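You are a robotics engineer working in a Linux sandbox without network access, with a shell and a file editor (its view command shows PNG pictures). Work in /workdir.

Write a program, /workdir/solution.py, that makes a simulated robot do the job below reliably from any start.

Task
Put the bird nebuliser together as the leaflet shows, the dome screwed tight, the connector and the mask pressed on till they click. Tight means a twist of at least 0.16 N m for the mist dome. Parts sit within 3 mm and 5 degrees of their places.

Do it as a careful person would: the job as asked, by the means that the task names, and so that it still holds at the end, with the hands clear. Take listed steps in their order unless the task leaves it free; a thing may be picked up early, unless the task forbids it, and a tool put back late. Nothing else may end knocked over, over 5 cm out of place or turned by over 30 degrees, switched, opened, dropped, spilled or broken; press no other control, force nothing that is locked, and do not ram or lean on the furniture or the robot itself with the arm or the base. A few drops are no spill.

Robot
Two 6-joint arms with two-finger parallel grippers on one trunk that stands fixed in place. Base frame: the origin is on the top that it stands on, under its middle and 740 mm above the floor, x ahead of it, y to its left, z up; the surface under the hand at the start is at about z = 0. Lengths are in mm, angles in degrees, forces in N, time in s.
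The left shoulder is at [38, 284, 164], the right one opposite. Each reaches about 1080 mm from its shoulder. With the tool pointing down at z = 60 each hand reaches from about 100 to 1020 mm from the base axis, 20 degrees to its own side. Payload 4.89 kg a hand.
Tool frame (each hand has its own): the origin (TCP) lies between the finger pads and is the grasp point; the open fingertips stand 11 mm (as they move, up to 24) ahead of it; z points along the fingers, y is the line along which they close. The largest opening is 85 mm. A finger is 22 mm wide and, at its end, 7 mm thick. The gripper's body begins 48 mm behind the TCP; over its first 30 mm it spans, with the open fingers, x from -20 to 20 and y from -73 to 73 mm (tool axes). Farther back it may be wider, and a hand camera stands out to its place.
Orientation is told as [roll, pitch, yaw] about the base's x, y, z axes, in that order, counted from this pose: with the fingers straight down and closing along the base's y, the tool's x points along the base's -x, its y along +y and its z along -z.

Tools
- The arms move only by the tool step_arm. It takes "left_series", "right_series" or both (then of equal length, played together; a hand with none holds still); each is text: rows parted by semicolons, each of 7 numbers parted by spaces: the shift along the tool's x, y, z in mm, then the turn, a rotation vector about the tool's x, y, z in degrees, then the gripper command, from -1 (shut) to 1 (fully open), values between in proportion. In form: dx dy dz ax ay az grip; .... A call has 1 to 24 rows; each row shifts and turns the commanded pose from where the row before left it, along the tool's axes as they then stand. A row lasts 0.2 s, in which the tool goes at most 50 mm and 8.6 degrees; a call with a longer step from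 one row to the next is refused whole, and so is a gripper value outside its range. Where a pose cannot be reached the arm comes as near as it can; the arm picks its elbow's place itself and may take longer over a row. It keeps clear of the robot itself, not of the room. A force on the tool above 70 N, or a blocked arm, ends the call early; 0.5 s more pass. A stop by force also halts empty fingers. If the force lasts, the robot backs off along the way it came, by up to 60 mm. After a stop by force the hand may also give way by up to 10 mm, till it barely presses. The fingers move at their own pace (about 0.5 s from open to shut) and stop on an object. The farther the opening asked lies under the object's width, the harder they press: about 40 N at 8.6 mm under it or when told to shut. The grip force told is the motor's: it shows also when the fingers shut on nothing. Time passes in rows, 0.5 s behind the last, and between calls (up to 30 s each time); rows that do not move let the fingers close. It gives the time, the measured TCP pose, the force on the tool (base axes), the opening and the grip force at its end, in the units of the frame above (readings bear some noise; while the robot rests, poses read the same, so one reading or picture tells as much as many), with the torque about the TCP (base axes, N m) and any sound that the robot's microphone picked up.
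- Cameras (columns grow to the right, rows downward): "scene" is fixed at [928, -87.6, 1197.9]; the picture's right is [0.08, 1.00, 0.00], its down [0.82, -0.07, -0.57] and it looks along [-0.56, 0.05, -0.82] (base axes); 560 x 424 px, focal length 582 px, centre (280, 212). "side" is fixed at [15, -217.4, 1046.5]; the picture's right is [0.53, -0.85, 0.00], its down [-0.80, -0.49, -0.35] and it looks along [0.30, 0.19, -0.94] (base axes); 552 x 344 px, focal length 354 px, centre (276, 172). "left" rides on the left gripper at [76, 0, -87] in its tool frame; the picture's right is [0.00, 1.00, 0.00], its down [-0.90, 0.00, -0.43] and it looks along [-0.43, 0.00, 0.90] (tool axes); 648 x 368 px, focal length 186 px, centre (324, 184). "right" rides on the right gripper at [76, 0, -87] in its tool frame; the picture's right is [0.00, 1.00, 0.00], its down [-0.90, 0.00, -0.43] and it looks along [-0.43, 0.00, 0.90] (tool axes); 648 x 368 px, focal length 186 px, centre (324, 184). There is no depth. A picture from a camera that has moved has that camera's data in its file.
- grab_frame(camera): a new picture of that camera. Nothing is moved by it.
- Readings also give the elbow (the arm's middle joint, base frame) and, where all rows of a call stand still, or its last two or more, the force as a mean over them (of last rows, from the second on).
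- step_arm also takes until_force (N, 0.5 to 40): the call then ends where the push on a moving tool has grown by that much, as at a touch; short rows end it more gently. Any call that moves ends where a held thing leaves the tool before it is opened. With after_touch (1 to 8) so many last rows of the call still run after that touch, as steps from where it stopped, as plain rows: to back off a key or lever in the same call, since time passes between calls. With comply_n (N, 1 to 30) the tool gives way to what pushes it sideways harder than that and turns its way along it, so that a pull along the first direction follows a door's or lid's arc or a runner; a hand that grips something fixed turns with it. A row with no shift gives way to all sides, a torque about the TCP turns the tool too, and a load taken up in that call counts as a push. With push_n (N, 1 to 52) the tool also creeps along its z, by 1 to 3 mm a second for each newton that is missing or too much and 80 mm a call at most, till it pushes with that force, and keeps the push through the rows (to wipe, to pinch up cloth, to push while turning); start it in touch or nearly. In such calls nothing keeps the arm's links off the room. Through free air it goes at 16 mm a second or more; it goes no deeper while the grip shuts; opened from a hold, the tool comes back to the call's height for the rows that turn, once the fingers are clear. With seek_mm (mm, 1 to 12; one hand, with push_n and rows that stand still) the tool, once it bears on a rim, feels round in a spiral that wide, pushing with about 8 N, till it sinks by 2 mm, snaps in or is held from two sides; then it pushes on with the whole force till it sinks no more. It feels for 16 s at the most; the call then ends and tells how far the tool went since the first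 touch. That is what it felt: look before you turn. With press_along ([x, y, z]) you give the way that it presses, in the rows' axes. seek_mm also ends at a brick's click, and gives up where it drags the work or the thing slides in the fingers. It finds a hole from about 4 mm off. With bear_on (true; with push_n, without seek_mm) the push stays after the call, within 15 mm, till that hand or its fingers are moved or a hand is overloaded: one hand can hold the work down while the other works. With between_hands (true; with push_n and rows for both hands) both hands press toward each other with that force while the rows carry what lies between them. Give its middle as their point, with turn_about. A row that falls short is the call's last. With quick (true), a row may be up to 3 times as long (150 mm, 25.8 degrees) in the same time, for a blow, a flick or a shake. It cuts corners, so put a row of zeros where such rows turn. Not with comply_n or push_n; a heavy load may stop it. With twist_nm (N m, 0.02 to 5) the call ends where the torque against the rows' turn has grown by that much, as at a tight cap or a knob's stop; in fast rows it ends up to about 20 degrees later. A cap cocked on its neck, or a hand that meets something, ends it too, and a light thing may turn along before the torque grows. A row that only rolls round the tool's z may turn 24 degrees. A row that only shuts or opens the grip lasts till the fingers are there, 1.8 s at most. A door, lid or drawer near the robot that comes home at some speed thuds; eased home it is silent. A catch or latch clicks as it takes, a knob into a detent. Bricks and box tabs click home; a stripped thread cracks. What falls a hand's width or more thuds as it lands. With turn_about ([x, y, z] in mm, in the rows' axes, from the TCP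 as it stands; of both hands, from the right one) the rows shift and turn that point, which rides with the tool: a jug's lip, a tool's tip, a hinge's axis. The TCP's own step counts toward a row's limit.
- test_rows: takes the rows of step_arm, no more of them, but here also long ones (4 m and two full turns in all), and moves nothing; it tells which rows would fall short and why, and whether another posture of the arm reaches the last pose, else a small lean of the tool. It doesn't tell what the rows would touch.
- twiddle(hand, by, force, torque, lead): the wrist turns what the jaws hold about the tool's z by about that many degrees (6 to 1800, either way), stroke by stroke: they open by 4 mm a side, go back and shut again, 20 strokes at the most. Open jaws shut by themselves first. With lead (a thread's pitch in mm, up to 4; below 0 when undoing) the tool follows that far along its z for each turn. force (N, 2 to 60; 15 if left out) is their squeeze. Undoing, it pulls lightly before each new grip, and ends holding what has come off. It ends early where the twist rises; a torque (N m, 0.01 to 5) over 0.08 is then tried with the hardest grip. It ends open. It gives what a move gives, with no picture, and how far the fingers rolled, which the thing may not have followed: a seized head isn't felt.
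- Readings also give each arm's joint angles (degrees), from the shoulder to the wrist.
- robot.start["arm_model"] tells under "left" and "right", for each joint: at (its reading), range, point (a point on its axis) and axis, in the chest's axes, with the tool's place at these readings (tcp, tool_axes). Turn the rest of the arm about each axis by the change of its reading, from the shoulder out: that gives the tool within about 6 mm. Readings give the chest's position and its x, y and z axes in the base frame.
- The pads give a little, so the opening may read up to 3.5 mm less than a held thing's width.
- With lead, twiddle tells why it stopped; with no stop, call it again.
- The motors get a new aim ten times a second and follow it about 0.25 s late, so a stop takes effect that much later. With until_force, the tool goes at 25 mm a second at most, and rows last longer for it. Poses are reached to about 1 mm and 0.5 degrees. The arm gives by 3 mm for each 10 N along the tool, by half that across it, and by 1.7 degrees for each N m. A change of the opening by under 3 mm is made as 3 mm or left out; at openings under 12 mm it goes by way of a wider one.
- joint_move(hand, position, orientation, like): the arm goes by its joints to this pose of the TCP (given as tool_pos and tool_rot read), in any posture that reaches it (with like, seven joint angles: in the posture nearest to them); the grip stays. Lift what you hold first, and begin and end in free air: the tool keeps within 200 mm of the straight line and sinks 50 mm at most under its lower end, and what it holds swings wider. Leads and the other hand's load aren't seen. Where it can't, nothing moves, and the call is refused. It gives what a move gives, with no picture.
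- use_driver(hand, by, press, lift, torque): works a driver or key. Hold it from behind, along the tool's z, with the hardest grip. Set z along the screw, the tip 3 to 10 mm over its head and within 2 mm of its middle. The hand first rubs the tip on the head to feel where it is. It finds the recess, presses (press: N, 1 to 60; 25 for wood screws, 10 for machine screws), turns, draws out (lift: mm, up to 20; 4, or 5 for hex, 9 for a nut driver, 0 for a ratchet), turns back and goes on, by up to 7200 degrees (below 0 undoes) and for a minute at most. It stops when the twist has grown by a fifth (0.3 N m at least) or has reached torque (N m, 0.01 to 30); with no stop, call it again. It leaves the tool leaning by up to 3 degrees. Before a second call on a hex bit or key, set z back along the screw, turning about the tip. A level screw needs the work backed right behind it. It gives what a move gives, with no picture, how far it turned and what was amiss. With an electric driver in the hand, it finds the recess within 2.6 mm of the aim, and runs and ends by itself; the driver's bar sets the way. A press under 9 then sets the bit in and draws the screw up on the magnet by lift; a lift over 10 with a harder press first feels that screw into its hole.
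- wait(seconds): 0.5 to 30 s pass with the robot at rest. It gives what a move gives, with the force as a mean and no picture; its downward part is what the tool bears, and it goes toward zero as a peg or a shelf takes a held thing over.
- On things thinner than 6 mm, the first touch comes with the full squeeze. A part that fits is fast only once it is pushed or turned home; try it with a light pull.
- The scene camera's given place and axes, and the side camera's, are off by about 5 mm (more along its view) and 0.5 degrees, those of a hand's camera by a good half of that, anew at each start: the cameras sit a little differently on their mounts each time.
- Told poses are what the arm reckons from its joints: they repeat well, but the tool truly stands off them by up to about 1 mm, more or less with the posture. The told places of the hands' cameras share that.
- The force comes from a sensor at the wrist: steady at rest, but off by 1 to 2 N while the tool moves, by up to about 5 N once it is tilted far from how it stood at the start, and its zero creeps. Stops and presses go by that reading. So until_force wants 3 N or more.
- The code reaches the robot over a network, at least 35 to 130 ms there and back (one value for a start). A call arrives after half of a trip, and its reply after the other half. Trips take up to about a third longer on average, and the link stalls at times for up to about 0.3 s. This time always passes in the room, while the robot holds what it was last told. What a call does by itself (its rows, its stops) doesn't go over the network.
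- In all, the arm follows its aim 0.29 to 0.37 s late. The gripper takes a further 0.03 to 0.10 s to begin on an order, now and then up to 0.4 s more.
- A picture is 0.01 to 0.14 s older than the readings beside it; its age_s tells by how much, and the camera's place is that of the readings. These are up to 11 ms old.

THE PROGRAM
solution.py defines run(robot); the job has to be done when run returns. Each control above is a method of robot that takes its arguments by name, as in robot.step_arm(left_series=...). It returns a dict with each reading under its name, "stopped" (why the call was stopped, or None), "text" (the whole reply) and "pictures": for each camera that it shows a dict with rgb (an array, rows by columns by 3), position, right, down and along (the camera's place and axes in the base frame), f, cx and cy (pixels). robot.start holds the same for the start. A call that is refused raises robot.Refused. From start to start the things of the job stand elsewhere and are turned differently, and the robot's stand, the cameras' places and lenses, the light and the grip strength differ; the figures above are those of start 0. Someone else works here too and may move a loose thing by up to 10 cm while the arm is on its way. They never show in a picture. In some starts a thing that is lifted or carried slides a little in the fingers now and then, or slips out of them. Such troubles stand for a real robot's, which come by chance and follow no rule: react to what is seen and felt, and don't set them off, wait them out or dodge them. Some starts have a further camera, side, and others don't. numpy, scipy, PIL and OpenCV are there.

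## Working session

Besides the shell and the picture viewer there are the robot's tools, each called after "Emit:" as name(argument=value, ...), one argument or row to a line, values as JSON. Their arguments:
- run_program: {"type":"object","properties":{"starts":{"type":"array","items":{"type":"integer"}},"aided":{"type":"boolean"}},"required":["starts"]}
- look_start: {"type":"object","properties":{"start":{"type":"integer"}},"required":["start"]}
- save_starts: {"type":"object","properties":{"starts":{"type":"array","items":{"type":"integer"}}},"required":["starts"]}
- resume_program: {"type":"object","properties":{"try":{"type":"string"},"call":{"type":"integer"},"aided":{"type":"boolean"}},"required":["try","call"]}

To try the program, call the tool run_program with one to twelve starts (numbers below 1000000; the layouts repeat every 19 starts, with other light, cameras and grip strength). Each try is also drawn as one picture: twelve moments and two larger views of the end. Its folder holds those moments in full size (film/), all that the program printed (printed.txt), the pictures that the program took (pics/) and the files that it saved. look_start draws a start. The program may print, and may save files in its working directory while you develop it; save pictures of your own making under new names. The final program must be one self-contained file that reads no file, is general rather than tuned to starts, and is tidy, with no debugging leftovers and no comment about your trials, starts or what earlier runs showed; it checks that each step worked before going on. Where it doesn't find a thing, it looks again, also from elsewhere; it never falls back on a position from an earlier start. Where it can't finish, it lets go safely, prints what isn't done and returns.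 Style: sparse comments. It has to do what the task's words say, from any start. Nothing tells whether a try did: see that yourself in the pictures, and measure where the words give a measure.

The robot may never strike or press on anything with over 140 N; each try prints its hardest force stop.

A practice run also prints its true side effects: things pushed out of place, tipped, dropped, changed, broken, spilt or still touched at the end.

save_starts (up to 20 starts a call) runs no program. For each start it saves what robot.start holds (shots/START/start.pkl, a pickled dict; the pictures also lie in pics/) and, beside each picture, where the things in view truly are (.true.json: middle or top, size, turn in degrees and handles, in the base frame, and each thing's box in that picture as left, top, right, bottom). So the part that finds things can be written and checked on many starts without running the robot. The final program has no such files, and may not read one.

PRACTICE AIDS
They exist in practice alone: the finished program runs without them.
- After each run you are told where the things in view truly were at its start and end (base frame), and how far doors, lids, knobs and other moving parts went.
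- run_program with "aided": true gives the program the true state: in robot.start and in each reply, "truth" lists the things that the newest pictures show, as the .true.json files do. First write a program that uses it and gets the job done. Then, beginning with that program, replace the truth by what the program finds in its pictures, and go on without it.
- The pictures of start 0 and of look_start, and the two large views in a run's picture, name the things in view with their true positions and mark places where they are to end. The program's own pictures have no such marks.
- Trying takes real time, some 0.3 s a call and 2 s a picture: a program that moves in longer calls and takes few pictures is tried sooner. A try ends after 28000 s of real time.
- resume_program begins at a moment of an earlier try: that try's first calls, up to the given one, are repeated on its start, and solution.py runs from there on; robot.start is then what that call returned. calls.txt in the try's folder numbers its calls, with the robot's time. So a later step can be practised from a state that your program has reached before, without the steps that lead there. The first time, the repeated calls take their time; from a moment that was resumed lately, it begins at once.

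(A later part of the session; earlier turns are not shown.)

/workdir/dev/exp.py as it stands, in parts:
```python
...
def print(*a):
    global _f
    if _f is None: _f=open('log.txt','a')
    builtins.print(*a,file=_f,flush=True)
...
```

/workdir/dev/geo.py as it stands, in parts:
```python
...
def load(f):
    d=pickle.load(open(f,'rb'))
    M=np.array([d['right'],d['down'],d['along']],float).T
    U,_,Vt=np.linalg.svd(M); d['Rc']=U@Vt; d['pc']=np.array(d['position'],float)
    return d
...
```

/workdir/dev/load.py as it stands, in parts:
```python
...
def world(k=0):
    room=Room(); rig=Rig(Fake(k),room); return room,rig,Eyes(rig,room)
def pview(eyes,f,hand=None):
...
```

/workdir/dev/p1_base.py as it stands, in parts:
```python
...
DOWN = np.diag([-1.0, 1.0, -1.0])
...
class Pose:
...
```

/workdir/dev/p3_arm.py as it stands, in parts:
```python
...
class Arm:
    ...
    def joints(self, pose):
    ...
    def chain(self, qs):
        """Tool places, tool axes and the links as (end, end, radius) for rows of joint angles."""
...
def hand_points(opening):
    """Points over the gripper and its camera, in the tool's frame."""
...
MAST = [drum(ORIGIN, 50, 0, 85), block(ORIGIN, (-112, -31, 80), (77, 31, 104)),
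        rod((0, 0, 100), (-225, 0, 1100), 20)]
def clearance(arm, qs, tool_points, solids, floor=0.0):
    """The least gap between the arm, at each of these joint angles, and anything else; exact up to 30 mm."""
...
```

```bash
cd /workdir && cat dev/p7_job.py; cat dev/spy.py dev/load.py dev/last.sh dev/brief.sh
```

```text
# ---------------------------------------------------------------- the job

@dataclass
class Hold:
    hand: str
    part: Part
    pose: Pose      # of the part, in the tool's frame
    width: float


class Job:
    def __init__(self, robot):
        self.room = Room()
        self.rig = Rig(robot, self.room)
        self.eyes = Eyes(self.rig, self.room)
        self.planner = Planner(self.rig, self.room)
        self.neck = {}
        self.hold = None
        self.done = []

    def prepare(self):
        for hand in HANDS:
            at = self.rig.pose(hand)
            self.rig.slide(hand, at.shifted(max(390 - at.p[2], 0) * Z), step=45)
        self.eyes.find_furniture()
        for hand in HANDS:
            self.neck[hand] = self.eyes.find_neck(hand)
        self.eyes.search()

    def keep(self, hold):
        self.hold = hold
        self.rig.load[hold.hand] = hold.pose @ hold.part.points()

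    def level(self):
        """How high the bottom of the held part is."""
        return (self.rig.pose(self.hold.hand) @ self.hold.pose).p[2] - self.neck[self.hold.hand][2]

    def gripping(self):
        return -5 < self.rig.opening(self.hold.hand) - self.hold.width < 3

    def reach_for(self, part, pose):
        """Brings a hand to just short of a grip on the part."""
        rig = self.rig
        for move in self.planner.moves(part, pose):
            rig.park(OTHER[move.hand])
            rig.asked[move.hand] = min(move.width + move.slack, 85)
            if (rig.travel(move.hand, move.grasp.shifted(-BACK_OFF * move.grasp.axis))
                    and rig.in_reach(move.hand, [move.grasp, move.grasp.shifted(BACK_OFF * Z)])):
                return move
        raise Trouble(f"no hand can get at the {part.name}")

    def follow(self, part, hand, grasp):
        """Looks at the part once more, and moves the grip with it if it is still about there."""
        before = self.room.loose[part]
        view = self.eyes.look(hand)
        pose, share = refine(part, [view], slid_on_table(part, before), (1, 1, 1.5), (4, 2, 2))
        if share < 0.45:
            del self.room.loose[part]
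            self.eyes.review([view], 0.7)
            raise Trouble(f"the {part.name} is not where it was")
        self.room.loose[part] = pose
        return grasp.turned(swing(before.axis, pose.axis), before.p).shifted(pose.p - before.p)

    def take(self, part):
        rig = self.rig
        move = self.reach_for(part, self.eyes.locate(part))
        hand = move.hand
        try:
            grasp = self.follow(part, hand, move.grasp)
            rig.slide(hand, grasp.shifted(-45 * grasp.axis))
            if rig.slide(hand, grasp, step=5, until_force=6):
                raise Trouble(f"the fingers met something on their way to the {part.name}")
            grasp = self.follow(part, hand, grasp)
            if np.linalg.norm(grasp.p - rig.pose(hand).p) > 1.5:
                rig.slide(hand, grasp)
        except Trouble:
            self.back_off(hand)
            raise
        rig.set_fingers(hand, 0)
        held = rig.pose(hand).inv() @ self.room.loose[part]
        # The pads centre the part between them and square it up.
        middle = part.middle(held)
        square = held.axis * ([1, 0, 1] if abs(held.axis[1]) < 0.5 else Y)
        held = held.turned(swing(held.axis, square), middle).shifted(-middle[1] * Y)
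        self.keep(Hold(hand, part, held, move.width))
        if not self.gripping():
            self.let_go()
            raise Trouble(f"the fingers missed the {part.name}")
        del self.room.loose[part]
        self.check(rig.slide(hand, rig.pose(hand).shifted(BACK_OFF * Z), step=15))
        return move

    def check(self, stop=None):
        if stop or not self.gripping():
            raise Trouble(f"the {self.hold.part.name} is not carried as planned ({stop})")

    def carry(self, goal):
        if not self.rig.travel(self.hold.hand, goal):
            raise Trouble(f"no clear way with the {self.hold.part.name}")
        self.check()

    def look_at_hold(self):
        """Measures where the part now sits in the fingers, and tells how far its bottom has moved."""
        hold, view = self.hold, self.eyes.look(self.hold.hand)
        self.check()
        pose, share = in_hand(hold.part, hold.pose, view)
        if share < 0.5:
            raise Trouble(f"the {hold.part.name} is not to be made out in the fingers")
        self.keep(replace(hold, pose=pose))
        return np.linalg.norm(pose.p - hold.pose.p)

    def back_off(self, hand):
        at = self.rig.pose(hand)
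        for _ in range(2):
            if not self.rig.slide(hand, at.shifted(-BACK_OFF * at.axis), step=12):
                break

    def let_go(self):
        hand = self.hold.hand
        self.rig.set_fingers(hand, max(self.hold.width, self.rig.opening(hand)) + SLACK)
        self.hold, self.rig.load[hand] = None, np.zeros((0, 3))
        self.back_off(hand)

    def set_down(self, release=None):
        """Puts the held part on a free spot of the table."""
        rig, hold = self.rig, self.hold
        spots = self.planner.free_spots(hold.part, rig.pose(hold.hand).p)
        releases = (self.planner.landing(hold.hand, hold.part, hold.pose, hold.width, spot)[1] for spot in spots)
        for release in itertools.chain([release], releases):
            if release and rig.travel(hold.hand, release.shifted(35 * Z)):
                self.check()
                rig.slide(hold.hand, release.shifted(-4 * Z), step=4, until_force=5)
                self.room.loose[hold.part] = rig.pose(hold.hand) @ hold.pose
                return self.let_go()
        raise Trouble(f"no place to put the {hold.part.name} down")

    def over_seat(self, tool, level):
        """This tool pose, changed just so much that the held part stands on the neck's axis at the level."""
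        part = tool @ self.hold.pose
        return tool.turned(swing(part.axis, Z), part.p).shifted(self.neck[self.hold.hand] + level * Z - part.p)

    def line_up(self, release):
        rig, hand, part = self.rig, self.hold.hand, self.hold.part
        hover = self.room.top() + 16
        for _ in range(4):
            self.carry(self.over_seat(release, hover))
            moved = self.look_at_hold()
            release = self.over_seat(release, part.seat)
            if moved < 3:
                self.check(rig.slide(hand, self.over_seat(release, hover - 8), step=8))
                return release
            release = self.planner.seating(hand, part, self.hold.pose, self.hold.width)[1]
            if not release:
                break
        raise Trouble(f"the {part.name} has shifted in the fingers")

    def press(self, force, **options):
        hand = self.hold.hand
        down = (self.rig.pose(hand).R.T @ -Z).tolist()
        self.rig.hold_still(hand, 3, push_n=force, press_along=down, **options)
        self.rig.aim[hand] = self.rig.pose(hand)

    def insert(self, release):
        """Lowers the held part into or onto what takes it, feeling for the way in, and lets it go."""
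        rig, hand, part = self.rig, self.hold.hand, self.hold.part
        inside = part.mouth + 1.5 if part is DOME else part.seat + 4
        for _ in range(3):
            release = self.line_up(release)
            for force in (5, 8):
                if self.level() > inside:
                    rig.slide(hand, release.shifted(-3 * Z), step=3, until_force=force)
                    self.check()
            if self.level() > inside:
                self.press(12, seek_mm=4)
                self.check()
            if self.level() <= inside:
                self.room.fitted[part] = upright(self.room.unit.p + self.level() * Z)
                return self.let_go()
            self.check(rig.slide(hand, rig.pose(hand).shifted((self.room.top() + 16 - self.level()) * Z), step=8))
        raise Trouble(f"the {part.name} does not go in")

    def from_above(self, hand, level, width, turns=(0,)):
        """Brings the hand, pointing down, to just over this level on the neck's axis."""
        self.rig.park(OTHER[hand])
        solids, found = self.rig.rest_of_robot(hand) + replace(self.room, fitted={}).solids(), []
        for yaw in range(0, 360, 30):
            tools = [pointing_down(self.neck[hand] + level * Z, yaw + turn) for turn in turns]
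            gap = self.planner.gaps(hand, tools, width + SLACK, solids).min()
            if gap > 3:
                found.append((max(self.planner.strain(hand, tool) for tool in tools) - min(gap, 15), yaw, tools[0]))
        for _, _, tool in sorted(found)[:4]:
            if self.rig.travel(hand, tool.shifted(max(self.room.top() + 45 - level, 20) * Z)):
                return tool
        raise Trouble("no way to come at the neck from above")

    def screw(self, hand):
        rig = self.rig
        rig.asked[hand] = 75
        tool = self.from_above(hand, self.room.fitted[DOME].p[2] + 37, 59, (0, -45, -90))
        if rig.slide(hand, tool, step=5, until_force=8):
            self.back_off(hand)
            raise Trouble("the fingers met the dome")
        tight = 0
        for _ in range(6):
            reply = rig.call("twiddle", hand=hand, by=1260, force=20, torque=0.35, lead=3)
            rig.aim[hand], rig.asked[hand] = rig.pose(hand), 75
            tight = tight + 1 if "torque asked" in str(reply["stopped"]) else 0
            if tight == 2:
                break
            rig.slide(hand, tool.shifted((rig.pose(hand).p[2] - tool.p[2]) * Z))
        self.back_off(hand)
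        self.room.fitted[DOME] = upright(self.room.unit.p + DOME.seat * Z)
        if tight < 2:
            raise Trouble("the dome does not come tight")

    def click_home(self, hand, part, clicks):
        """Presses on the part's top with the fingertips, harder each time, until it has clicked."""
        rig = self.rig
        opening = rig.asked[hand] = 32 if part is MASK else 0
        tool = self.from_above(hand, part.seat + part.length + tip_reach(opening), opening)
        rig.slide(hand, tool.shifted(12 * Z))
        rig.slide(hand, tool.shifted(-3 * Z), step=2, until_force=6)
        for force in (14, 22, 30, 38, 45, 52, 52):
            if rig.clicks > clicks:
                break
            rig.hold_still(hand, 3, push_n=force)
        rig.aim[hand] = rig.pose(hand)
        self.back_off(hand)
        if rig.clicks == clicks:
            raise Trouble(f"the {part.name} does not click")
        self.room.fitted[part] = upright(self.room.unit.p + part.seat * Z)

    def sits(self, hand, part, view, level):
        """Whether the picture shows the part upright on the neck's axis at about this level."""
        seat = upright(self.neck[hand] + level * Z)
        pose, share = refine(part, [view], lambda x: seat @ nudge([*x, 0]), (0.7, 0.7, 4, 2, 2), floor=part.mouth - 1)
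        return share > 0.45 and np.linalg.norm(part.middle(pose) - part.middle(seat)) < 3.5 and angle(pose.axis, Z) < 5

    def mount(self, part):
        move = self.take(part)
        hand, clicks = move.hand, self.rig.clicks
        if not move.seats:
            self.set_down(move.release)
            return False
        self.insert(move.release)
        if part is DOME:
            self.screw(hand)
        elif part in (CONNECTOR, MASK):
            self.click_home(hand, part, clicks)
        view = self.eyes.look(hand) if part in (CUP, BAFFLE) else \
            self.eyes.inspect(hand, part.middle(self.room.fitted[part]), 170, (-30, -15, 45))
        if not self.sits(hand, part, view, part.seat):
            del self.room.fitted[part]
            raise Trouble(f"the {part.name} does not sit right")
        return True

    def recover(self):
        if self.hold and self.gripping():
            self.set_down()
        elif self.hold:
            self.let_go()

    def assemble(self):
        self.prepare()
        for part in PARTS:
            for _ in range(5):
                try:
                    self.recover()
                    if self.mount(part):
                        self.done.append(part)
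                        print(f"The {part.name} is in place.")
                        break
                except Trouble as trouble:
                    print(f"Trying again: {trouble}.")
            else:
                raise Trouble(f"the {part.name} could not be fitted")


def run(robot):
    job = Job(robot)
    try:
        job.assemble()
    except Trouble as trouble:
        print(f"Stopped: {trouble}.")
        print("Not done:", ", ".join(part.name for part in PARTS if part not in job.done))
    for step in (job.recover, lambda: job.rig.park("left"), lambda: job.rig.park("right")):
        try:
            step()
        except Trouble as trouble:
            print(f"Not done: {trouble}.")
"""Development harness: logs calls, saves pictures with state and truth, logs fits."""
import pickle,time,builtins,math,numpy as np
np.set_printoptions(precision=2,suppress=True,linewidth=250)
F=None; T0=time.time()
def log(*a):
    global F
    if F is None: F=open('log.txt','a')
    builtins.print(*a,file=F,flush=True)
def short(t):
    if not t: return ''
    return 'UF' if 'changed by as much as was asked' in t else t[:200]
class Spy:
    def __init__(s,robot,G):
        s.r=robot; s.start=robot.start; s.Refused=robot.Refused; s.n=0; s.pic=0; s.state=robot.start; s.G=G; s.job=None; s.truth={}; s.lastpic=None
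    def __getattr__(s,name):
        f=getattr(s.r,name)
        def call(**k):
            s.n+=1
            try: r=f(**k)
            except s.Refused as e: log('#%d REFUSED'%s.n,name,e); raise
            if name=='grab_frame':
                cam=k['camera']; d=dict(r['pictures'][cam]); d['state']={a:b for a,b in s.state.items() if a not in('pictures','text')}; d['truth']=r.get('truth'); d['hand']=cam
                j=s.job; P=lambda p:None if p is None else (p.p,p.R)
                if j: d['job']=dict(unit=P(j.room.unit),leaflet=P(j.room.leaflet),loose={a.name:P(b) for a,b in j.room.loose.items()},fitted={a.name:P(b) for a,b in j.room.fitted.items()},mount={h:P(m) for h,m in j.eyes.mount.items()},lens={h:P(m) for h,m in j.eyes.lens.items()},grey=dict(j.eyes.grey),neck=dict(j.neck),hold=j.hold and (j.hold.part.name,P(j.hold.pose),j.hold.width))
                s.pic+=1; pickle.dump(d,open('v%03d.pkl'%s.pic,'wb')); s.truth={t['name']:t for t in r.get('truth') or []}
                log('#%d pic v%03d %s'%(s.n,s.pic,cam))
            elif name=='test_rows':
                if 'every row is in reach' not in r['text']: log('#%d test_rows'%s.n,r['text'][:260].replace('\n',' '))
            else:
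                s.state=r
                extra={a:r[a] for a in r if not a.startswith(('left_','right_','chest','stopped')) and 'joints allow' not in a and a not in('time','text','pictures','truth')}
                if name!='wait' or extra or r.get('stopped'):
                    h=k.get('hand') or ('left' if 'left_series' in k else 'right')
                    o={a:b for a,b in k.items() if not a.endswith('series') and a not in('hand','press_along')}
                    log('#%d t%.0f'%(s.n,r['time']),name[:4],h[0],o or '',r[h+'_tool_pos'],r[h+'_tool_rot'],'F',r.get(h+'_mean force',r[h+'_ft_force']),'w',r[h+'_grip_width'],r[h+'_gripper_force'],short(r['stopped']),extra or '')
            return r
        return call
def instrument(G,robot):
    spy=Spy(robot,G); angle=G['angle']; Z=G['Z']
    def P(part,p): return 'None' if p is None else '%s lean %.1f dir %.0f'%(part.middle(p),angle(p.axis,Z),math.degrees(math.atan2(p.axis[1],p.axis[0])))
    def tr(part):
        t=spy.truth.get(part.name); return ' TRUE %s tilt %s yaw %s z %s'%(t['centre'],t['tilt'],t['yaw'],t['foot_top_z']) if t else ''
    def wrap(owner,name,after):
        f=owner[name] if isinstance(owner,dict) else getattr(owner,name)
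        def g(*a,**k):
            t=time.time(); r=f(*a,**k); m=after(r,*a,**k)
            if m: log('   ',name,m,'(%.1fs)'%(time.time()-t))
            return r
        owner.__setitem__(name,g) if isinstance(owner,dict) else setattr(owner,name,g)
    J=G['Job']; R=G['Rotation']
    wrap(J,'__init__',lambda r,j,rb:setattr(spy,'job',j))
    wrap(G,'identify',lambda r,part,*a,**k:'%s %.2f %s%s'%(part.name[-6:],r[0],P(part,r[1]),tr(part)) if r[1] is not None or part.name in spy.truth else '')
    wrap(G,'calibrate',lambda r,*a:'mount %s %s unit %s yaw %.2f share %.2f'%(r[0].p,R.from_matrix(r[0].R).as_rotvec(degrees=True),r[1].p,math.degrees(math.atan2(r[1].R[1,0],r[1].R[0,0])),r[2]))
    wrap(G,'best_place',lambda r,*a:'%s yaw %.1f score %.2f'%(r[0].p,math.degrees(math.atan2(r[0].R[1,0],r[0].R[0,0])),r[1]))
    wrap(G,'in_hand',lambda r,part,held,view,*a:'%s moved %s turn %.1f share %.2f -> %s%s'%(part.name[-6:],r[0].p-held.p,R.from_matrix(r[0].R@held.R.T).as_rotvec(degrees=True)[1],r[1],P(part,view.tool@r[0]),tr(part)))
    rf=G['refine']; last={}
    def refine(*a,**k): last['r']=rf(*a,**k); last.setdefault('first',last['r']); return last['r']
    G['refine']=refine
    fo=J.follow
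    def follow(j,part,*a):
        b=j.room.loose[part]; last.pop('first',None)
        try: return fo(j,part,*a)
        finally: r=last['first']; log('    follow %s %.2f shift %s %s%s'%(part.name[-6:],r[1],part.middle(r[0])-part.middle(b),P(part,r[0]),tr(part)))
    J.follow=follow
    wrap(J,'sits',lambda r,j,hand,part,*a,**k:'%s %s off %s lean %.1f share %.2f%s'%(part.name[-6:],r,last['r'][0].p-j.neck[hand]-part.seat*Z,angle(last['r'][0].axis,Z),last['r'][1],tr(part)))
    wrap(J,'reach_for',lambda m,*a:'%s seats %s w %s score %.1f grasp %s %s release %s %s'%(m.hand,m.seats,m.width,m.score,m.grasp.p,m.grasp.axis,m.release.p,m.release.axis))
    wrap(J,'level',lambda r,*a:'%.1f'%r if last.get('l')!=round(r,1) and not last.__setitem__('l',round(r,1)) else '')
    wrap(G['Rig'],'travel',lambda r,rig,h,g:'' if r else 'NO WAY %s %s %s'%(h,g.p,g.axis))
    def pr(*a): builtins.print(*a); log('>>>',*a,'[%.0fs]'%(time.time()-T0))
    G['print']=pr
    return spy
import pickle,sys,time,glob,os
for f in ('p1_base','p3_arm','p2_see','p4_rig','p5_plan','p6_eyes','p7_job'): exec(compile(open('/workdir/dev/%s.py'%f).read(),'/workdir/dev/%s.py'%f,'exec'))
from PIL import Image
class Fake:
    Refused=Exception
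    def __init__(s,k=0): s.start=pickle.load(open('/workdir/shots/%d/start.pkl'%k,'rb'))
def world(k=0):
    room=Room(); rig=Rig(Fake(k),room); return room,rig,Eyes(rig,room)
def pview(eyes,f,hand=None):
    d=pickle.load(open(f,'rb')); eyes.rig.state=d['state']
    hand=hand or d.get('hand') or min(HANDS,key=lambda h:np.linalg.norm(np.array(d['state'][h+'_tool_pos'])-d['position']))
    j=d.get('job')
    if j:
        P=lambda t:None if t is None else Pose(*t); N={p.name:p for p in PARTS}; room=eyes.room
        room.unit,room.leaflet=P(j['unit']),P(j['leaflet']); room.loose={N[a]:P(b) for a,b in j['loose'].items()}; room.fitted={N[a]:P(b) for a,b in j['fitted'].items()}
        eyes.mount={h:P(m) for h,m in j['mount'].items()}; eyes.lens={h:P(m) for h,m in j['lens'].items()}; eyes.grey=dict(j['grey'])
    v=eyes.view(hand,d); v.raw=d; v.neck=j and j['neck'].get(hand); v.hold=j and j['hold'] and (N[j['hold'][0]],P(j['hold'][1])); v.truth={t['name']:t for t in d.get('truth') or []}; v.hand=hand; return v
def show(v,items=(),scale=2,masks=True,crop=None):
    im=cv2.resize(v.raw['rgb'],None,fx=scale,fy=scale,interpolation=cv2.INTER_CUBIC)
    if masks:
        for m,c in ((v.hidden,(255,0,255)),(v.case,(0,255,255))):
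            cs,_=cv2.findContours(cv2.resize(m.astype(np.uint8),None,fx=scale,fy=scale,interpolation=0),cv2.RETR_LIST,cv2.CHAIN_APPROX_NONE); cv2.drawContours(im,cs,-1,c,1)
    for part,pose in items:
        for u in v.project(pose@outline(part,pose,v)[0]):
            x,y=np.round((u+.5)*scale-.5).astype(int)
            if 0<=x<im.shape[1] and 0<=y<im.shape[0]: im[y,x]=(255,0,0) if part is not CUP else (0,0,255)
    if crop: im=im[crop[1]*scale:crop[3]*scale,crop[0]*scale:crop[2]*scale]
    return im
def sheet(ims,cols,out='/workdir/tmp/a.png'):
    H=max(i.shape[0] for i in ims); W=max(i.shape[1] for i in ims); m=np.zeros((H*math.ceil(len(ims)/cols),W*cols,3),np.uint8)
    for k,i in enumerate(ims): m[k//cols*H:k//cols*H+i.shape[0],k%cols*W:k%cols*W+i.shape[1]]=i
    Image.fromarray(m).save(out)
def leaflet_truth(truth):
    t=[t for t in truth if t['name']=='leaflet' and t['centre'][0]<700][0]; R=spin(Z,t['yaw']+90); return Pose(np.array(t['centre'])*[1,1,0]-R@(96.5*X),R)
def yaw(p): return math.degrees(math.atan2(p.R[1,0],p.R[0,0]))
def lean(p): return angle(p.axis,Z)
def dirn(p): return math.degrees(math.atan2(p.axis[1],p.axis[0]))
np.set_printoptions(precision=2,suppress=True,linewidth=200)
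def dots(v,part,pose,scale=4,crop=None,reach=2,floor=-99):
    pts,ns=outline(part,pose,v); uv=v.project(pose@pts); tg,ok=v.edges(part.tint,uv,ns,reach); sh=v.open_at(uv,v.fingers)&((pose@pts)[:,2]>floor)
    if crop is None: c=(uv.min(0)+uv.max(0))/2; crop=np.r_[c-80,c+80].astype(int)
    im=cv2.resize(cv2.warpAffine(v.raw['rgb'],np.float32([[1,0,-crop[0]],[0,1,-crop[1]]]),(int(crop[2]-crop[0]),int(crop[3]-crop[1]))),None,fx=scale,fy=scale,interpolation=cv2.INTER_CUBIC)
    q=lambda u:tuple(np.round((u-crop[:2]+.5)*scale-.5).astype(int).tolist())
    for u,t,o,s in zip(uv,tg,ok,sh):
        if s: cv2.circle(im,q(u),1,(0,255,0) if o and np.linalg.norm(t-u)<1 else (255,255,0) if o else (255,0,0),-1)
        if s and o: cv2.line(im,q(u),q(t),(255,0,255),1)
    return im
#!/bin/bash
cut -c1-${2:-330} $(ls -d /workdir/runs/* | sort -V | tail -${1:-1} | head -1)/log.txt
#!/bin/bash
# brief.sh RUNPREFIX [pattern]
for d in $(ls -d /workdir/runs/$1* | sort -V); do echo "== $d"; grep -E "${2:->>>|sits|in_hand|reach_for|NO WAY|test_rows|heard|REFUSED|twid}" $d/log.txt | cut -c1-${3:-200}; done
```

```bash
cd /workdir && cut -c1-260 runs/023_start7/log.txt | sed -n 1,200p | grep -n -B12 -A6 "hardest" | head -120
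```

```text
128-#155 t192 step r  [299.3, -49.9, 194.0] [-36.9, -44.3, 69.2] F [0.1, -0.9, -1.1] w 56.7 36.0  
129-#156 t194 step r  [270.3, -43.5, 148.5] [-0.1, -59.8, 25.2] F [-0.3, -0.7, -1.5] w 56.7 35.8  
130-#158 pic v033 right
131-    in_hand t dome moved [-0.39 -0.39 -0.95] turn 1.7 share 0.83 -> [278.2  -40.44 154.13] lean 1.8 dir 28 TRUE [278.0, -40.0, 154.0] tilt 2 yaw -158.0 z [116.0, 192.0] (0.1s)
132-#159 t196 step r  [270.4, -42.6, 138.6] [-0.1, -61.5, 25.2] F [0.1, -0.8, -1.4] w 56.7 35.7  
133-    level 107.2 (0.0s)
134-#160 t201 step r {'until_force': 5} [270.7, -44.4, 108.1] [0.0, -61.6, 25.2] F [-0.3, -0.5, -1.9] w 56.7 35.5 stopped in row 17 (right hand): the arm was blocked (forearm on something outside); the commanded pose is now the measured one {'the right forearm lea
135-    level 76.8 (0.0s)
136-#161 t204 step r {'until_force': 8} [270.4, -45.7, 107.9] [0.0, -61.6, 25.2] F [-0.1, -1.4, -2.4] w 56.7 35.5 stopped in row 7 (right hand): the arm was blocked (forearm on something outside); the commanded pose is now the measured one {'the right forearm lean
137-    level 76.6 (0.0s)
138-#162 t206 step r {'push_n': 12, 'seek_mm': 4} [269.8, -47.1, 109.3] [0.4, -61.9, 24.8] F [-0.34, -0.74, -1.1] w 56.7 35.3 stopped in row 3 (right hand): the arm was blocked (forearm on something outside); the commanded pose is now the measured one {'the right 
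139-    level 78.0 (0.0s)
140:#163 t208 step r  [269.9, -47.6, 146.6] [0.4, -61.9, 24.8] F [-0.5, -0.7, -2.1] w 56.7 35.5  {'hardest press of base, trunk or arm so far': '73 N', 'stops so far': 3}
141:#165 t209 step r  [269.7, -43.4, 146.5] [0.4, -61.9, 24.8] F [-0.4, -1.1, -2.0] w 56.7 35.9  {'hardest press of base, trunk or arm so far': '73 N', 'stops so far': 3}
142:#166 t210 wait r {'seconds': 0.5} [269.6, -43.3, 146.5] [0.4, -61.9, 24.8] F [-0.38, -0.93, -1.83] w 56.7 35.7  {'hardest press of base, trunk or arm so far': '73 N', 'stops so far': 3}
143-#167 pic v034 right
144-    in_hand t dome moved [ 0.13 -0.03 -0.04] turn -0.2 share 0.89 -> [276.96 -40.6  152.72] lean 0.7 dir -140 TRUE [277.0, -40.0, 152.0] tilt 1 yaw -158.0 z [115.0, 189.0] (0.1s)
145:#168 t211 step r  [270.6, -43.5, 138.6] [-0.2, -61.2, 25.4] F [-0.7, -0.8, -0.5] w 56.7 35.6  {'hardest press of base, trunk or arm so far': '73 N', 'stops so far': 3}
146-    level 107.1 (0.0s)
147-#169 t216 step r {'until_force': 5} [270.9, -44.2, 107.4] [0.0, -61.4, 25.3] F [-0.5, -0.9, -2.1] w 56.7 35.3 stopped in row 18 (right hand): the arm was blocked (forearm on something outside); the commanded pose is now the measured one {'the right forearm lea
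148-    level 75.9 (0.0s)
149-#170 t218 step r {'until_force': 8} [270.4, -43.9, 96.1] [0.3, -61.6, 25.1] F [1.6, 0.9, -2.1] w 56.7 36.2 stopped in row 7 (right hand): the arm was blocked (forearm on something outside); the commanded pose is now the measured one {'the right forearm leant o
150-    level 64.7 (0.0s)
151-#171 t219 step r {'push_n': 12, 'seek_mm': 4} [270.2, -44.0, 96.1] [0.3, -61.6, 25.1] F [0.27, -0.11, -1.3] w 56.7 35.9 stopped in row 3 (right hand): the arm was blocked (forearm on something outside); the commanded pose is now the measured one {'the right fo
152:#172 t221 step r  [270.4, -43.9, 146.8] [0.3, -61.6, 25.0] F [-0.2, -0.6, -1.9] w 56.7 35.7  {'the right forearm leant on something, up to 23 N': '', 'hardest press of base, trunk or arm so far': '73 N', 'stops so far': 6}
153:#174 t222 step r  [270.4, -43.8, 146.7] [0.3, -61.6, 25.0] F [-0.4, -0.7, -1.8] w 56.7 36.1  {'hardest press of base, trunk or arm so far': '73 N', 'stops so far': 6}
154:#175 t223 wait r {'seconds': 0.5} [270.4, -43.8, 146.7] [0.3, -61.6, 25.0] F [-0.24, -0.68, -1.9] w 56.7 35.7  {'hardest press of base, trunk or arm so far': '73 N', 'stops so far': 6}
155-#176 pic v035 right
156-    in_hand t dome moved [ 0.03 -0.13  0.23] turn -0.5 share 0.87 -> [277.73 -41.15 152.42] lean 0.8 dir -146 TRUE [277.0, -41.0, 152.0] tilt 1 yaw -158.0 z [115.0, 190.0] (0.1s)
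157:#177 t224 step r  [270.4, -42.5, 139.1] [-0.2, -60.9, 25.4] F [-0.8, -0.8, -1.3] w 56.7 35.9  {'hardest press of base, trunk or arm so far': '73 N', 'stops so far': 6}
158-    level 107.4 (0.0s)
159:#178 t228 step r {'until_force': 5} [270.7, -43.0, 94.1] [0.0, -61.0, 25.0] F [-2.1, -2.4, 8.1] w 56.7 35.9 UF {'hardest press of base, trunk or arm so far': '73 N', 'stops so far': 6}
160-    level 62.5 (0.0s)
161:#179 t230 step r  [270.8, -43.0, 94.1] [-0.1, -60.9, 25.2] F [-0.18, -0.79, -1.28] w 73.7 0.0  {'hardest press of base, trunk or arm so far': '73 N', 'stops so far': 6}
162:#180 t231 step r  [226.4, -63.5, 121.5] [-0.2, -60.9, 25.2] F [0.1, -1.1, -1.3] w 73.7 0.0  {'hardest press of base, trunk or arm so far': '73 N', 'stops so far': 6}
163:#182 t236 step r  [276.8, -40.1, 182.2] [0.1, 0.1, 89.9] F [0.3, -0.1, -0.3] w 76.4 0.1  {'hardest press of base, trunk or arm so far': '73 N', 'stops so far': 6}
164:#183 t240 step r {'until_force': 8} [276.7, -40.1, 100.7] [0.0, 0.1, 89.9] F [0.2, 0.4, 0.3] w 76.4 0.0  {'hardest press of base, trunk or arm so far': '73 N', 'stops so far': 6}
165:#184 t312 twid r {'by': 1260, 'force': 20, 'torque': 0.35, 'lead': 3} [277.4, -40.0, 92.3] [0.3, -0.5, -44.6] F [0.01, 0.38, -0.54] w 70.7 0.1 the twist at the wrist rose to the torque asked for {'hardest press of base, trunk or arm so far': '73 N', 'stops so 
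166:#185 t317 step r  [277.4, -39.8, 92.0] [0.2, -0.3, 90.0] F [0.1, 0.8, -0.5] w 74.8 0.0  {'hardest press of base, trunk or arm so far': '73 N', 'stops so far': 6}
167:#186 t330 twid r {'by': 1260, 'force': 20, 'torque': 0.35, 'lead': 3} [277.6, -39.9, 92.7] [0.1, -0.4, 86.2] F [0.16, 0.24, -0.57] w 70.7 0.1 the twist at the wrist rose to the torque asked for {'hardest press of base, trunk or arm so far': '73 N', 'stops so f
168:#187 t331 step r  [277.2, -40.4, 147.5] [0.1, -0.5, 86.2] F [0.4, -0.1, -1.2] w 75.6 0.1  {'hardest press of base, trunk or arm so far': '73 N', 'stops so far': 6}
169:#188 t332 step r  [277.2, -40.4, 147.5] [0.1, -0.4, 86.2] F [0.13, -0.05, -1.22] w 85.3 0.1  {'hardest press of base, trunk or arm so far': '73 N', 'stops so far': 6}
170:#190 t335 step r  [275.5, -43.8, 180.4] [0.0, -30.2, 59.7] F [-0.6, 0.0, -1.2] w 85.3 0.1  {'hardest press of base, trunk or arm so far': '73 N', 'stops so far': 6}
171:#191 t336 wait r {'seconds': 0.5} [275.6, -43.9, 180.5] [0.0, -30.2, 59.8] F [-0.41, 0.12, -1.11] w 85.3 0.1  {'hardest press of base, trunk or arm so far': '73 N', 'stops so far': 6}
172-#192 pic v036 right
173-    sits t dome True off [ 0.22  0.34 -1.48] lean 1.2 share 0.85 TRUE [278.0, -40.0, 91.0] tilt 0 yaw -157.0 z [54.0, 128.0] (0.0s)
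174->>> The mist dome is in place. [364s]
175:#194 t340 step r  [399.0, -520.1, 381.0] [0.1, 0.1, -0.2] F [0.8, 0.6, -0.5] w 85.3 0.1  {'hardest press of base, trunk or arm so far': '73 N', 'stops so far': 6}
176:#195 t341 step l  [401.1, 518.8, 381.2] [0.1, 0.5, -0.2] F [0.38, -0.01, -0.53] w 85.3 0.1  {'hardest press of base, trunk or arm so far': '73 N', 'stops so far': 6}
177:#197 t345 step l  [215.7, 129.9, 121.0] [0.0, -21.8, -60.2] F [2.2, -1.2, -1.1] w 85.3 0.2  {'hardest press of base, trunk or arm so far': '73 N', 'stops so far': 6}
178:#198 t346 wait r {'seconds': 0.5} [399.2, -519.8, 381.0] [0.0, 0.2, -0.2] F [0.83, 0.5, -0.7] w 85.3 0.0  {'hardest press of base, trunk or arm so far': '73 N', 'stops so far': 6}
179-#199 pic v037 left
180:#201 t349 step l  [214.8, 125.7, 121.5] [0.0, -21.7, 30.1] F [1.0, 0.2, -1.9] w 85.3 0.1  {'hardest press of base, trunk or arm so far': '73 N', 'stops so far': 6}
181:#202 t350 wait r {'seconds': 0.5} [399.2, -519.8, 380.9] [0.0, 0.2, -0.2] F [0.81, 0.54, -0.7] w 85.3 0.1  {'hardest press of base, trunk or arm so far': '73 N', 'stops so far': 6}
182-#203 pic v038 left
183-    identify nector 0.98 [218.62 127.45  14.9 ] lean 90.0 dir 58 TRUE [219.0, 128.0, 15.0] tilt 90 yaw 58.0 z [0.0, 30.0] (0.3s)
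184-    identify k mask 0.50 [549.97 548.66  28.65] lean 0.0 dir 0 TRUE [165.0, -222.0, 30.0] tilt 0 yaw 66.0 z [0.0, 59.0] (1.5s)
185:#205 t357 step l  [245.6, 173.1, 63.5] [0.5, 50.2, 58.7] F [0.7, 0.1, 1.9] w 46.4 0.0  {'hardest press of base, trunk or arm so far': '73 N', 'stops so far': 6}
186-    reach_for left seats True w 30 score 5.0 grasp [224.57 137.14  26.97] [-0.4  -0.65 -0.64] release [270.49 -30.32 151.94] [ 0.37 -0.53 -0.77] (5.0s)
187:#207 t358 wait r {'seconds': 0.5} [399.2, -519.8, 380.9] [0.0, 0.2, -0.2] F [0.75, 0.46, -0.65] w 85.3 0.0  {'hardest press of base, trunk or arm so far': '73 N', 'stops so far': 6}
188-#208 pic v039 left
189-    follow nector 1.00 shift [-0.29  0.38  0.  ] [218.33 127.83  14.9 ] lean 90.0 dir 59 TRUE [219.0, 128.0, 15.0] tilt 90 yaw 58.0 z [0.0, 30.0]
190:#209 t359 step l  [241.6, 166.5, 56.6] [0.5, 50.0, 59.2] F [0.5, 0.1, 1.6] w 46.4 0.1  {'hardest press of base, trunk or arm so far': '73 N', 'stops so far': 6}
191:#210 t361 step l {'until_force': 6} [223.7, 137.3, 27.5] [0.4, 50.0, 59.1] F [0.8, -0.2, 1.4] w 46.4 0.0  {'hardest press of base, trunk or arm so far': '73 N', 'stops so far': 6}
192:#211 t362 wait r {'seconds': 0.5} [399.2, -519.8, 380.9] [0.0, 0.2, -0.2] F [0.72, 0.46, -0.59] w 85.3 0.1  {'hardest press of base, trunk or arm so far': '73 N', 'stops so far': 6}
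193-#212 pic v040 left
194-    follow nector 0.84 shift [-0.42  0.33  0.  ] [217.91 128.16  14.9 ] lean 90.0 dir 59 TRUE [219.0, 128.0, 15.0] tilt 90 yaw 58.0 z [0.0, 30.0]
195:#213 t364 step l  [223.9, 137.4, 27.6] [0.4, 50.0, 59.1] F [0.77, -0.12, 2.12] w 30.0 36.8  {'hardest press of base, trunk or arm so far': '73 N', 'stops so far': 6}
196:#214 t366 step l  [223.0, 137.4, 83.3] [0.4, 49.9, 59.1] F [0.4, 0.1, 0.1] w 30.0 37.2  {'hardest press of base, trunk or arm so far': '73 N', 'stops so far': 6}
197:#216 t371 step l  [276.2, -16.4, 224.3] [-4.5, -36.3, -48.4] F [2.4, -1.2, -2.3] w 30.0 36.7  {'hardest press of base, trunk or arm so far': '73 N', 'stops so far': 6}
198:#217 t373 step l  [270.8, -29.0, 184.1] [0.1, -40.2, -55.0] F [2.8, -1.2, -1.3] w 30.0 37.0  {'hardest press of base, trunk or arm so far': '73 N', 'stops so far': 6}
199:#218 t374 wait r {'seconds': 0.5} [399.2, -519.8, 380.9] [0.0, 0.2, -0.2] F [0.59, 0.48, -0.6] w 85.3 0.0  {'hardest press of base, trunk or arm so far': '73 N', 'stops so far': 6}
200-#219 pic v041 left
```

View /workdir/start0/pics/000_scene.png

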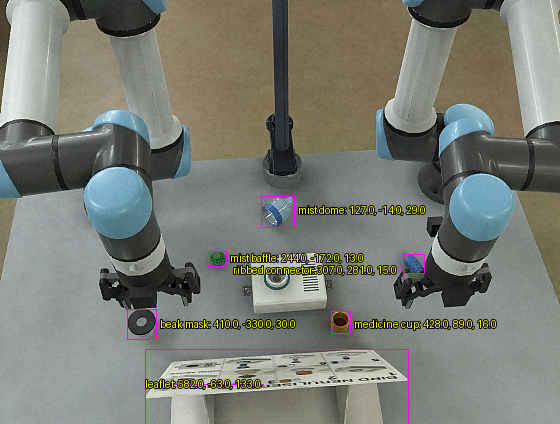

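```bash
cd /workdir && grep -E "^#(160|161|162|169|170|171) " runs/023_start7/log.txt | cut -c1-600; ls runs/023_start7 runs/023_start7/film; cat runs/023_start7/printed.txt | tail -20; cat > tmp/t.py <<'E'
exec(open('/workdir/dev/load.py').read())
room,rig,eyes=world(7)
v=pview(eyes,'/workdir/runs/023_start7/v034.pkl')
print(v.raw['state']['right_joint angles'], v.raw['state']['right_elbow'], v.raw['state']['chest position'])
arm=rig.arms['right']
for p in ([270.7,-44.4,108.1],[270.4,-43.9,96.1],[269.6,-43.3,146.5]):
    t=Pose(np.array(p),Rotation.from_euler('xyz',[0,-61.6,25.2],degrees=True).as_matrix()@DOWN)
    q=arm.joints(t); print(q)
    for a,b,r in arm.chain(q)[2]: print('  ',a[0],b[0],r)
    print([clearance(arm,q,hand_points(57),[s],-100) for s in MAST])
print(rig.robot.start['arm_model']['right'])
E
python3 tmp/t.py
```

```text
#160 t201 step r {'until_force': 5} [270.7, -44.4, 108.1] [0.0, -61.6, 25.2] F [-0.3, -0.5, -1.9] w 56.7 35.5 stopped in row 17 (right hand): the arm was blocked (forearm on something outside); the commanded pose is now the measured one {'the right forearm leant on something, up to 64 N': '', 'hardest press of base, trunk or arm so far': '61 N', 'stops so far': 1}
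#161 t204 step r {'until_force': 8} [270.4, -45.7, 107.9] [0.0, -61.6, 25.2] F [-0.1, -1.4, -2.4] w 56.7 35.5 stopped in row 7 (right hand): the arm was blocked (forearm on something outside); the commanded pose is now the measured one {'the right forearm leant on something, up to 74 N': '', 'hardest press of base, trunk or arm so far': '73 N', 'stops so far': 2}
#162 t206 step r {'push_n': 12, 'seek_mm': 4} [269.8, -47.1, 109.3] [0.4, -61.9, 24.8] F [-0.34, -0.74, -1.1] w 56.7 35.3 stopped in row 3 (right hand): the arm was blocked (forearm on something outside); the commanded pose is now the measured one {'the right forearm leant on something, up to 72 N': '', 'hardest press of base, trunk or arm so far': '73 N', 'stops so far': 3}
#169 t216 step r {'until_force': 5} [270.9, -44.2, 107.4] [0.0, -61.4, 25.3] F [-0.5, -0.9, -2.1] w 56.7 35.3 stopped in row 18 (right hand): the arm was blocked (forearm on something outside); the commanded pose is now the measured one {'the right forearm leant on something, up to 72 N': '', 'hardest press of base, trunk or arm so far': '73 N', 'stops so far': 4}
#170 t218 step r {'until_force': 8} [270.4, -43.9, 96.1] [0.3, -61.6, 25.1] F [1.6, 0.9, -2.1] w 56.7 36.2 stopped in row 7 (right hand): the arm was blocked (forearm on something outside); the commanded pose is now the measured one {'the right forearm leant on something, up to 72 N': '', 'hardest press of base, trunk or arm so far': '73 N', 'stops so far': 5}
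#171 t219 step r {'push_n': 12, 'seek_mm': 4} [270.2, -44.0, 96.1] [0.3, -61.6, 25.1] F [0.27, -0.11, -1.3] w 56.7 35.9 stopped in row 3 (right hand): the arm was blocked (forearm on something outside); the commanded pose is now the measured one {'the right forearm leant on something, up to 71 N': '', 'hardest press of base, trunk or arm so far': '73 N', 'stops so far': 6}
runs/023_start7:
calls.txt
film
film.png
log.txt
pics
printed.txt
solution.py
v001.pkl
v002.pkl
v003.pkl
v004.pkl
v005.pkl
v006.pkl
v007.pkl
v008.pkl
v009.pkl
v010.pkl
v011.pkl
v012.pkl
v013.pkl
v014.pkl
v015.pkl
v016.pkl
v017.pkl
v018.pkl
v019.pkl
v020.pkl
v021.pkl
v022.pkl
v023.pkl
v024.pkl
v025.pkl
v026.pkl
v027.pkl
v028.pkl
v029.pkl
v030.pkl
v031.pkl
v032.pkl
v033.pkl
v034.pkl
v035.pkl
v036.pkl
v037.pkl
v038.pkl
v039.pkl
v040.pkl
v041.pkl
v042.pkl
v043.pkl
v044.pkl
v045.pkl
v046.pkl
v047.pkl
v048.pkl
v049.pkl
v050.pkl
v051.pkl
v052.pkl
v053.pkl
v054.pkl
v055.pkl

runs/023_start7/film:
00_0s.png
01_25s.png
02_43s.png
03_68s.png
04_95s.png
05_121s.png
06_145s.png
07_185s.png
08_230s.png
09_371s.png
10_438s.png
11_539s.png
The medicine cup is in place.
The mist baffle is in place.
The mist dome is in place.
Trying again: the ribbed connector does not go in.
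The ribbed connector is in place.
The beak mask is in place.
[58.7, 19.6, 0.0, 152.2, 229.2, 119.0, 17.5] [128.0, -294.0, 564.0] [-0.0, -0.0, 163.9]
[ 58.38  30.3  152.12 239.55 118.78  17.28]
   [  60. -420.    0.] [  60.  -420.   163.9] 72
   [  60.  -420.   163.9] [ -67.73 -341.36  163.9 ] 62
   [ -57.51 -347.65  163.9 ] [  54.89 -165.08  530.86] 52
   [  44.67 -158.78  530.86] [ 172.41 -237.43  530.86] 60
   [ 166.45 -233.76  530.86] [ 157.78 -247.83  139.2 ] 43
   [ 172.26 -256.74  139.2 ] [  49.64 -181.25  139.2 ] 43
   [  43.95 -190.49  122.41] [  78.08 -135.04  223.2 ] 42
   [  55.8  -145.52  236.52] [157.68 -97.58 175.64] 41
[array([70.55]), array([70.55]), array([70.55])]
[ 58.5   33.71 151.78 242.59 118.88  17.35]
   [  60. -420.    0.] [  60.  -420.   163.9] 72
   [  60.  -420.   163.9] [ -67.89 -341.62  163.9 ] 62
   [ -57.66 -347.89  163.9 ] [  65.59 -146.78  517.44] 52
   [  55.36 -140.51  517.44] [ 183.25 -218.89  517.44] 60
   [ 177.28 -215.24  517.44] [ 157.69 -247.21  127.24] 43
   [ 172.18 -256.09  127.24] [  49.4  -180.85  127.24] 43
   [  43.73 -190.11  110.45] [  77.78 -134.54  211.2 ] 42
   [  55.5  -145.02  224.52] [157.38 -97.08 163.64] 41
[array([66.71]), array([66.71]), array([66.71])]
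[ 58.72  19.21 152.13 228.37 119.07  17.49]
   [  60. -420.    0.] [  60.  -420.   163.9] 72
   [  60.  -420.   163.9] [ -68.2  -342.12  163.9 ] 62
   [ -57.94 -348.35  163.9 ] [  14.66 -228.83  565.23] 52
   [   4.41 -222.6   565.23] [ 132.61 -300.47  565.23] 60
   [ 126.63 -296.84  565.23] [ 157.28 -246.38  177.7 ] 43
   [ 171.81 -255.21  177.7 ] [  48.73 -180.44  177.7 ] 43
   [  43.08 -189.75  160.92] [  76.98 -133.94  261.6 ] 42
   [  54.7  -144.42  274.92] [156.58 -96.48 214.04] 41
[array([84.03]), array([84.03]), array([84.03])]
{'at': [15.5, 6.02, 0.0, 86.28, 92.27, 90.0, 15.47], 'range': [[-170.0, 170.0], [-95.0, 112.0], [0.0, 0.0], [2.0, 164.0], [-66.0, 273.0], [-170.0, 170.0], [-175.0, 175.0]], 'point': [[60.0, -420.0, 0.0], [23.1, -287.0, 0.0], [23.1, -287.0, 0.0], [101.1, -401.3, 422.7], [478.5, -296.7, 407.0], [444.6, -174.3, 407.0], [540.9, -147.6, 306.9]], 'axis': [[0.0, 0.0, 1.0], [-0.2672, 0.9636, 0.0], [0.0, 0.0, 0.0], [-0.2672, 0.9636, 0.0], [0.2672, -0.9636, 0.0], [-0.9636, -0.2672, 0.0005], [-0.0005, -0.0002, -1.0]], 'slides': [False, False, False, False, False, False, False], 'tcp': [540.8, -147.6, 164.9], 'tool_axes': [[-1.0, -0.0004, 0.0005], [-0.0004, 1.0, -0.0002], [-0.0005, -0.0002, -1.0]]}
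```

```bash
cd /workdir && grep -E "identify k mask|follow k mask" runs/023_start7/log.txt | cut -c1-200; python3 - <<'E'
from PIL import Image
a=Image.open('/workdir/runs/023_start7/film/07_185s.png'); b=Image.open('/workdir/runs/023_start7/film/08_230s.png'); print(a.size)
m=Image.new('RGB',(a.width*2,a.height)); m.paste(a,(0,0)); m.paste(b,(a.width,0)); m.save('/workdir/tmp/a.png')
E
sed -n 150,182p runs/023_start7/calls.txt | cut -c1-200; ls runs/023_start7/pics | head -80
```

```text
    identify k mask 0.78 [ 164.87 -222.78   28.65] lean 0.0 dir 0 TRUE [165.0, -223.0, 30.0] tilt 0 yaw 66.0 z [0.0, 59.0] (7.5s)
    identify k mask 0.49 [ 338.76 -424.67   28.65] lean 0.0 dir 0 TRUE [165.0, -223.0, 30.0] tilt 0 yaw 66.0 z [0.0, 59.0] (1.3s)
    identify k mask 0.65 [ 165.56 -237.17   28.65] lean 0.0 dir 0 TRUE [165.0, -223.0, 30.0] tilt 0 yaw 66.0 z [0.0, 59.0] (0.9s)
    identify k mask 0.48 [352.36 614.01  22.01] lean 76.0 dir -110 TRUE [165.0, -223.0, 30.0] tilt 0 yaw 66.0 z [0.0, 59.0] (1.2s)
    identify k mask 0.50 [549.97 548.66  28.65] lean 0.0 dir 0 TRUE [165.0, -222.0, 30.0] tilt 0 yaw 66.0 z [0.0, 59.0] (1.5s)
    identify k mask 1.00 [ 164.42 -221.01   28.65] lean 0.0 dir 0 TRUE [165.0, -222.0, 30.0] tilt 0 yaw 66.0 z [0.0, 59.0] (1.0s)
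    identify k mask 0.99 [ 165.49 -222.73   28.65] lean 0.0 dir 0 TRUE [165.0, -222.0, 30.0] tilt 0 yaw 66.0 z [0.0, 59.0] (0.5s)
    follow k mask 1.00 shift [0.32 0.14 0.  ] [ 165.81 -222.59   28.65] lean 0.0 dir 0 TRUE [165.0, -222.0, 30.0] tilt 0 yaw 66.0 z [0.0, 59.0]
    follow k mask 1.00 shift [0.16 0.17 0.  ] [ 165.97 -222.42   28.65] lean 0.0 dir 0 TRUE [165.0, -222.0, 30.0] tilt 0 yaw 66.0 z [0.0, 59.0]
(640, 400)
150 183.3 s wait
151 183.4 s grab_frame
152 185.2 s step_arm
153 186.7 s step_arm
154 186.8 s test_rows
155 192.2 s step_arm
156 194.1 s step_arm
157 195.2 s wait
158 195.2 s grab_frame
159 196.4 s step_arm
160 201.1 s step_arm
161 203.7 s step_arm
162 206.5 s step_arm
163 208.2 s step_arm
164 208.3 s test_rows
165 209.2 s step_arm
166 210.2 s wait
167 210.3 s grab_frame
168 211.3 s step_arm
169 216.1 s step_arm
170 218.0 s step_arm
171 219.0 s step_arm
172 221.1 s step_arm
173 221.2 s test_rows
174 222.0 s step_arm
175 223.1 s wait
176 223.1 s grab_frame
177 224.1 s step_arm
178 228.2 s step_arm
179 229.7 s step_arm
180 231.4 s step_arm
181 231.5 s test_rows
182 235.8 s step_arm
000_left.json
000_left.png
000_right.json
000_right.png
000_scene.json
000_scene.png
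000_side.json
000_side.png
006_right.json
006_right.png
011_left.json
011_left.png
016_left.json
016_left.png
020_right.json
020_right.png
027_left.json
027_left.png
032_left.json
032_left.png
036_left.json
036_left.png
041_left.json
041_left.png
049_right.json
049_right.png
053_right.json
053_right.png
058_right.json
058_right.png
062_right.json
062_right.png
068_right.json
068_right.png
072_left.json
072_left.png
077_right.json
077_right.png
081_left.json
081_left.png
089_left.json
089_left.png
094_left.json
094_left.png
100_left.json
100_left.png
105_left.json
105_left.png
112_left.json
112_left.png
119_left.json
119_left.png
125_left.json
125_left.png
129_left.json
129_left.png
135_left.json
135_left.png
140_left.json
140_left.png
147_left.json
147_left.png
153_left.json
153_left.png
160_right.json
160_right.png
165_right.json
165_right.png
172_right.json
172_right.png
176_right.json
176_right.png
185_right.json
185_right.png
195_right.json
195_right.png
205_right.json
205_right.png
224_right.json
224_right.png
```

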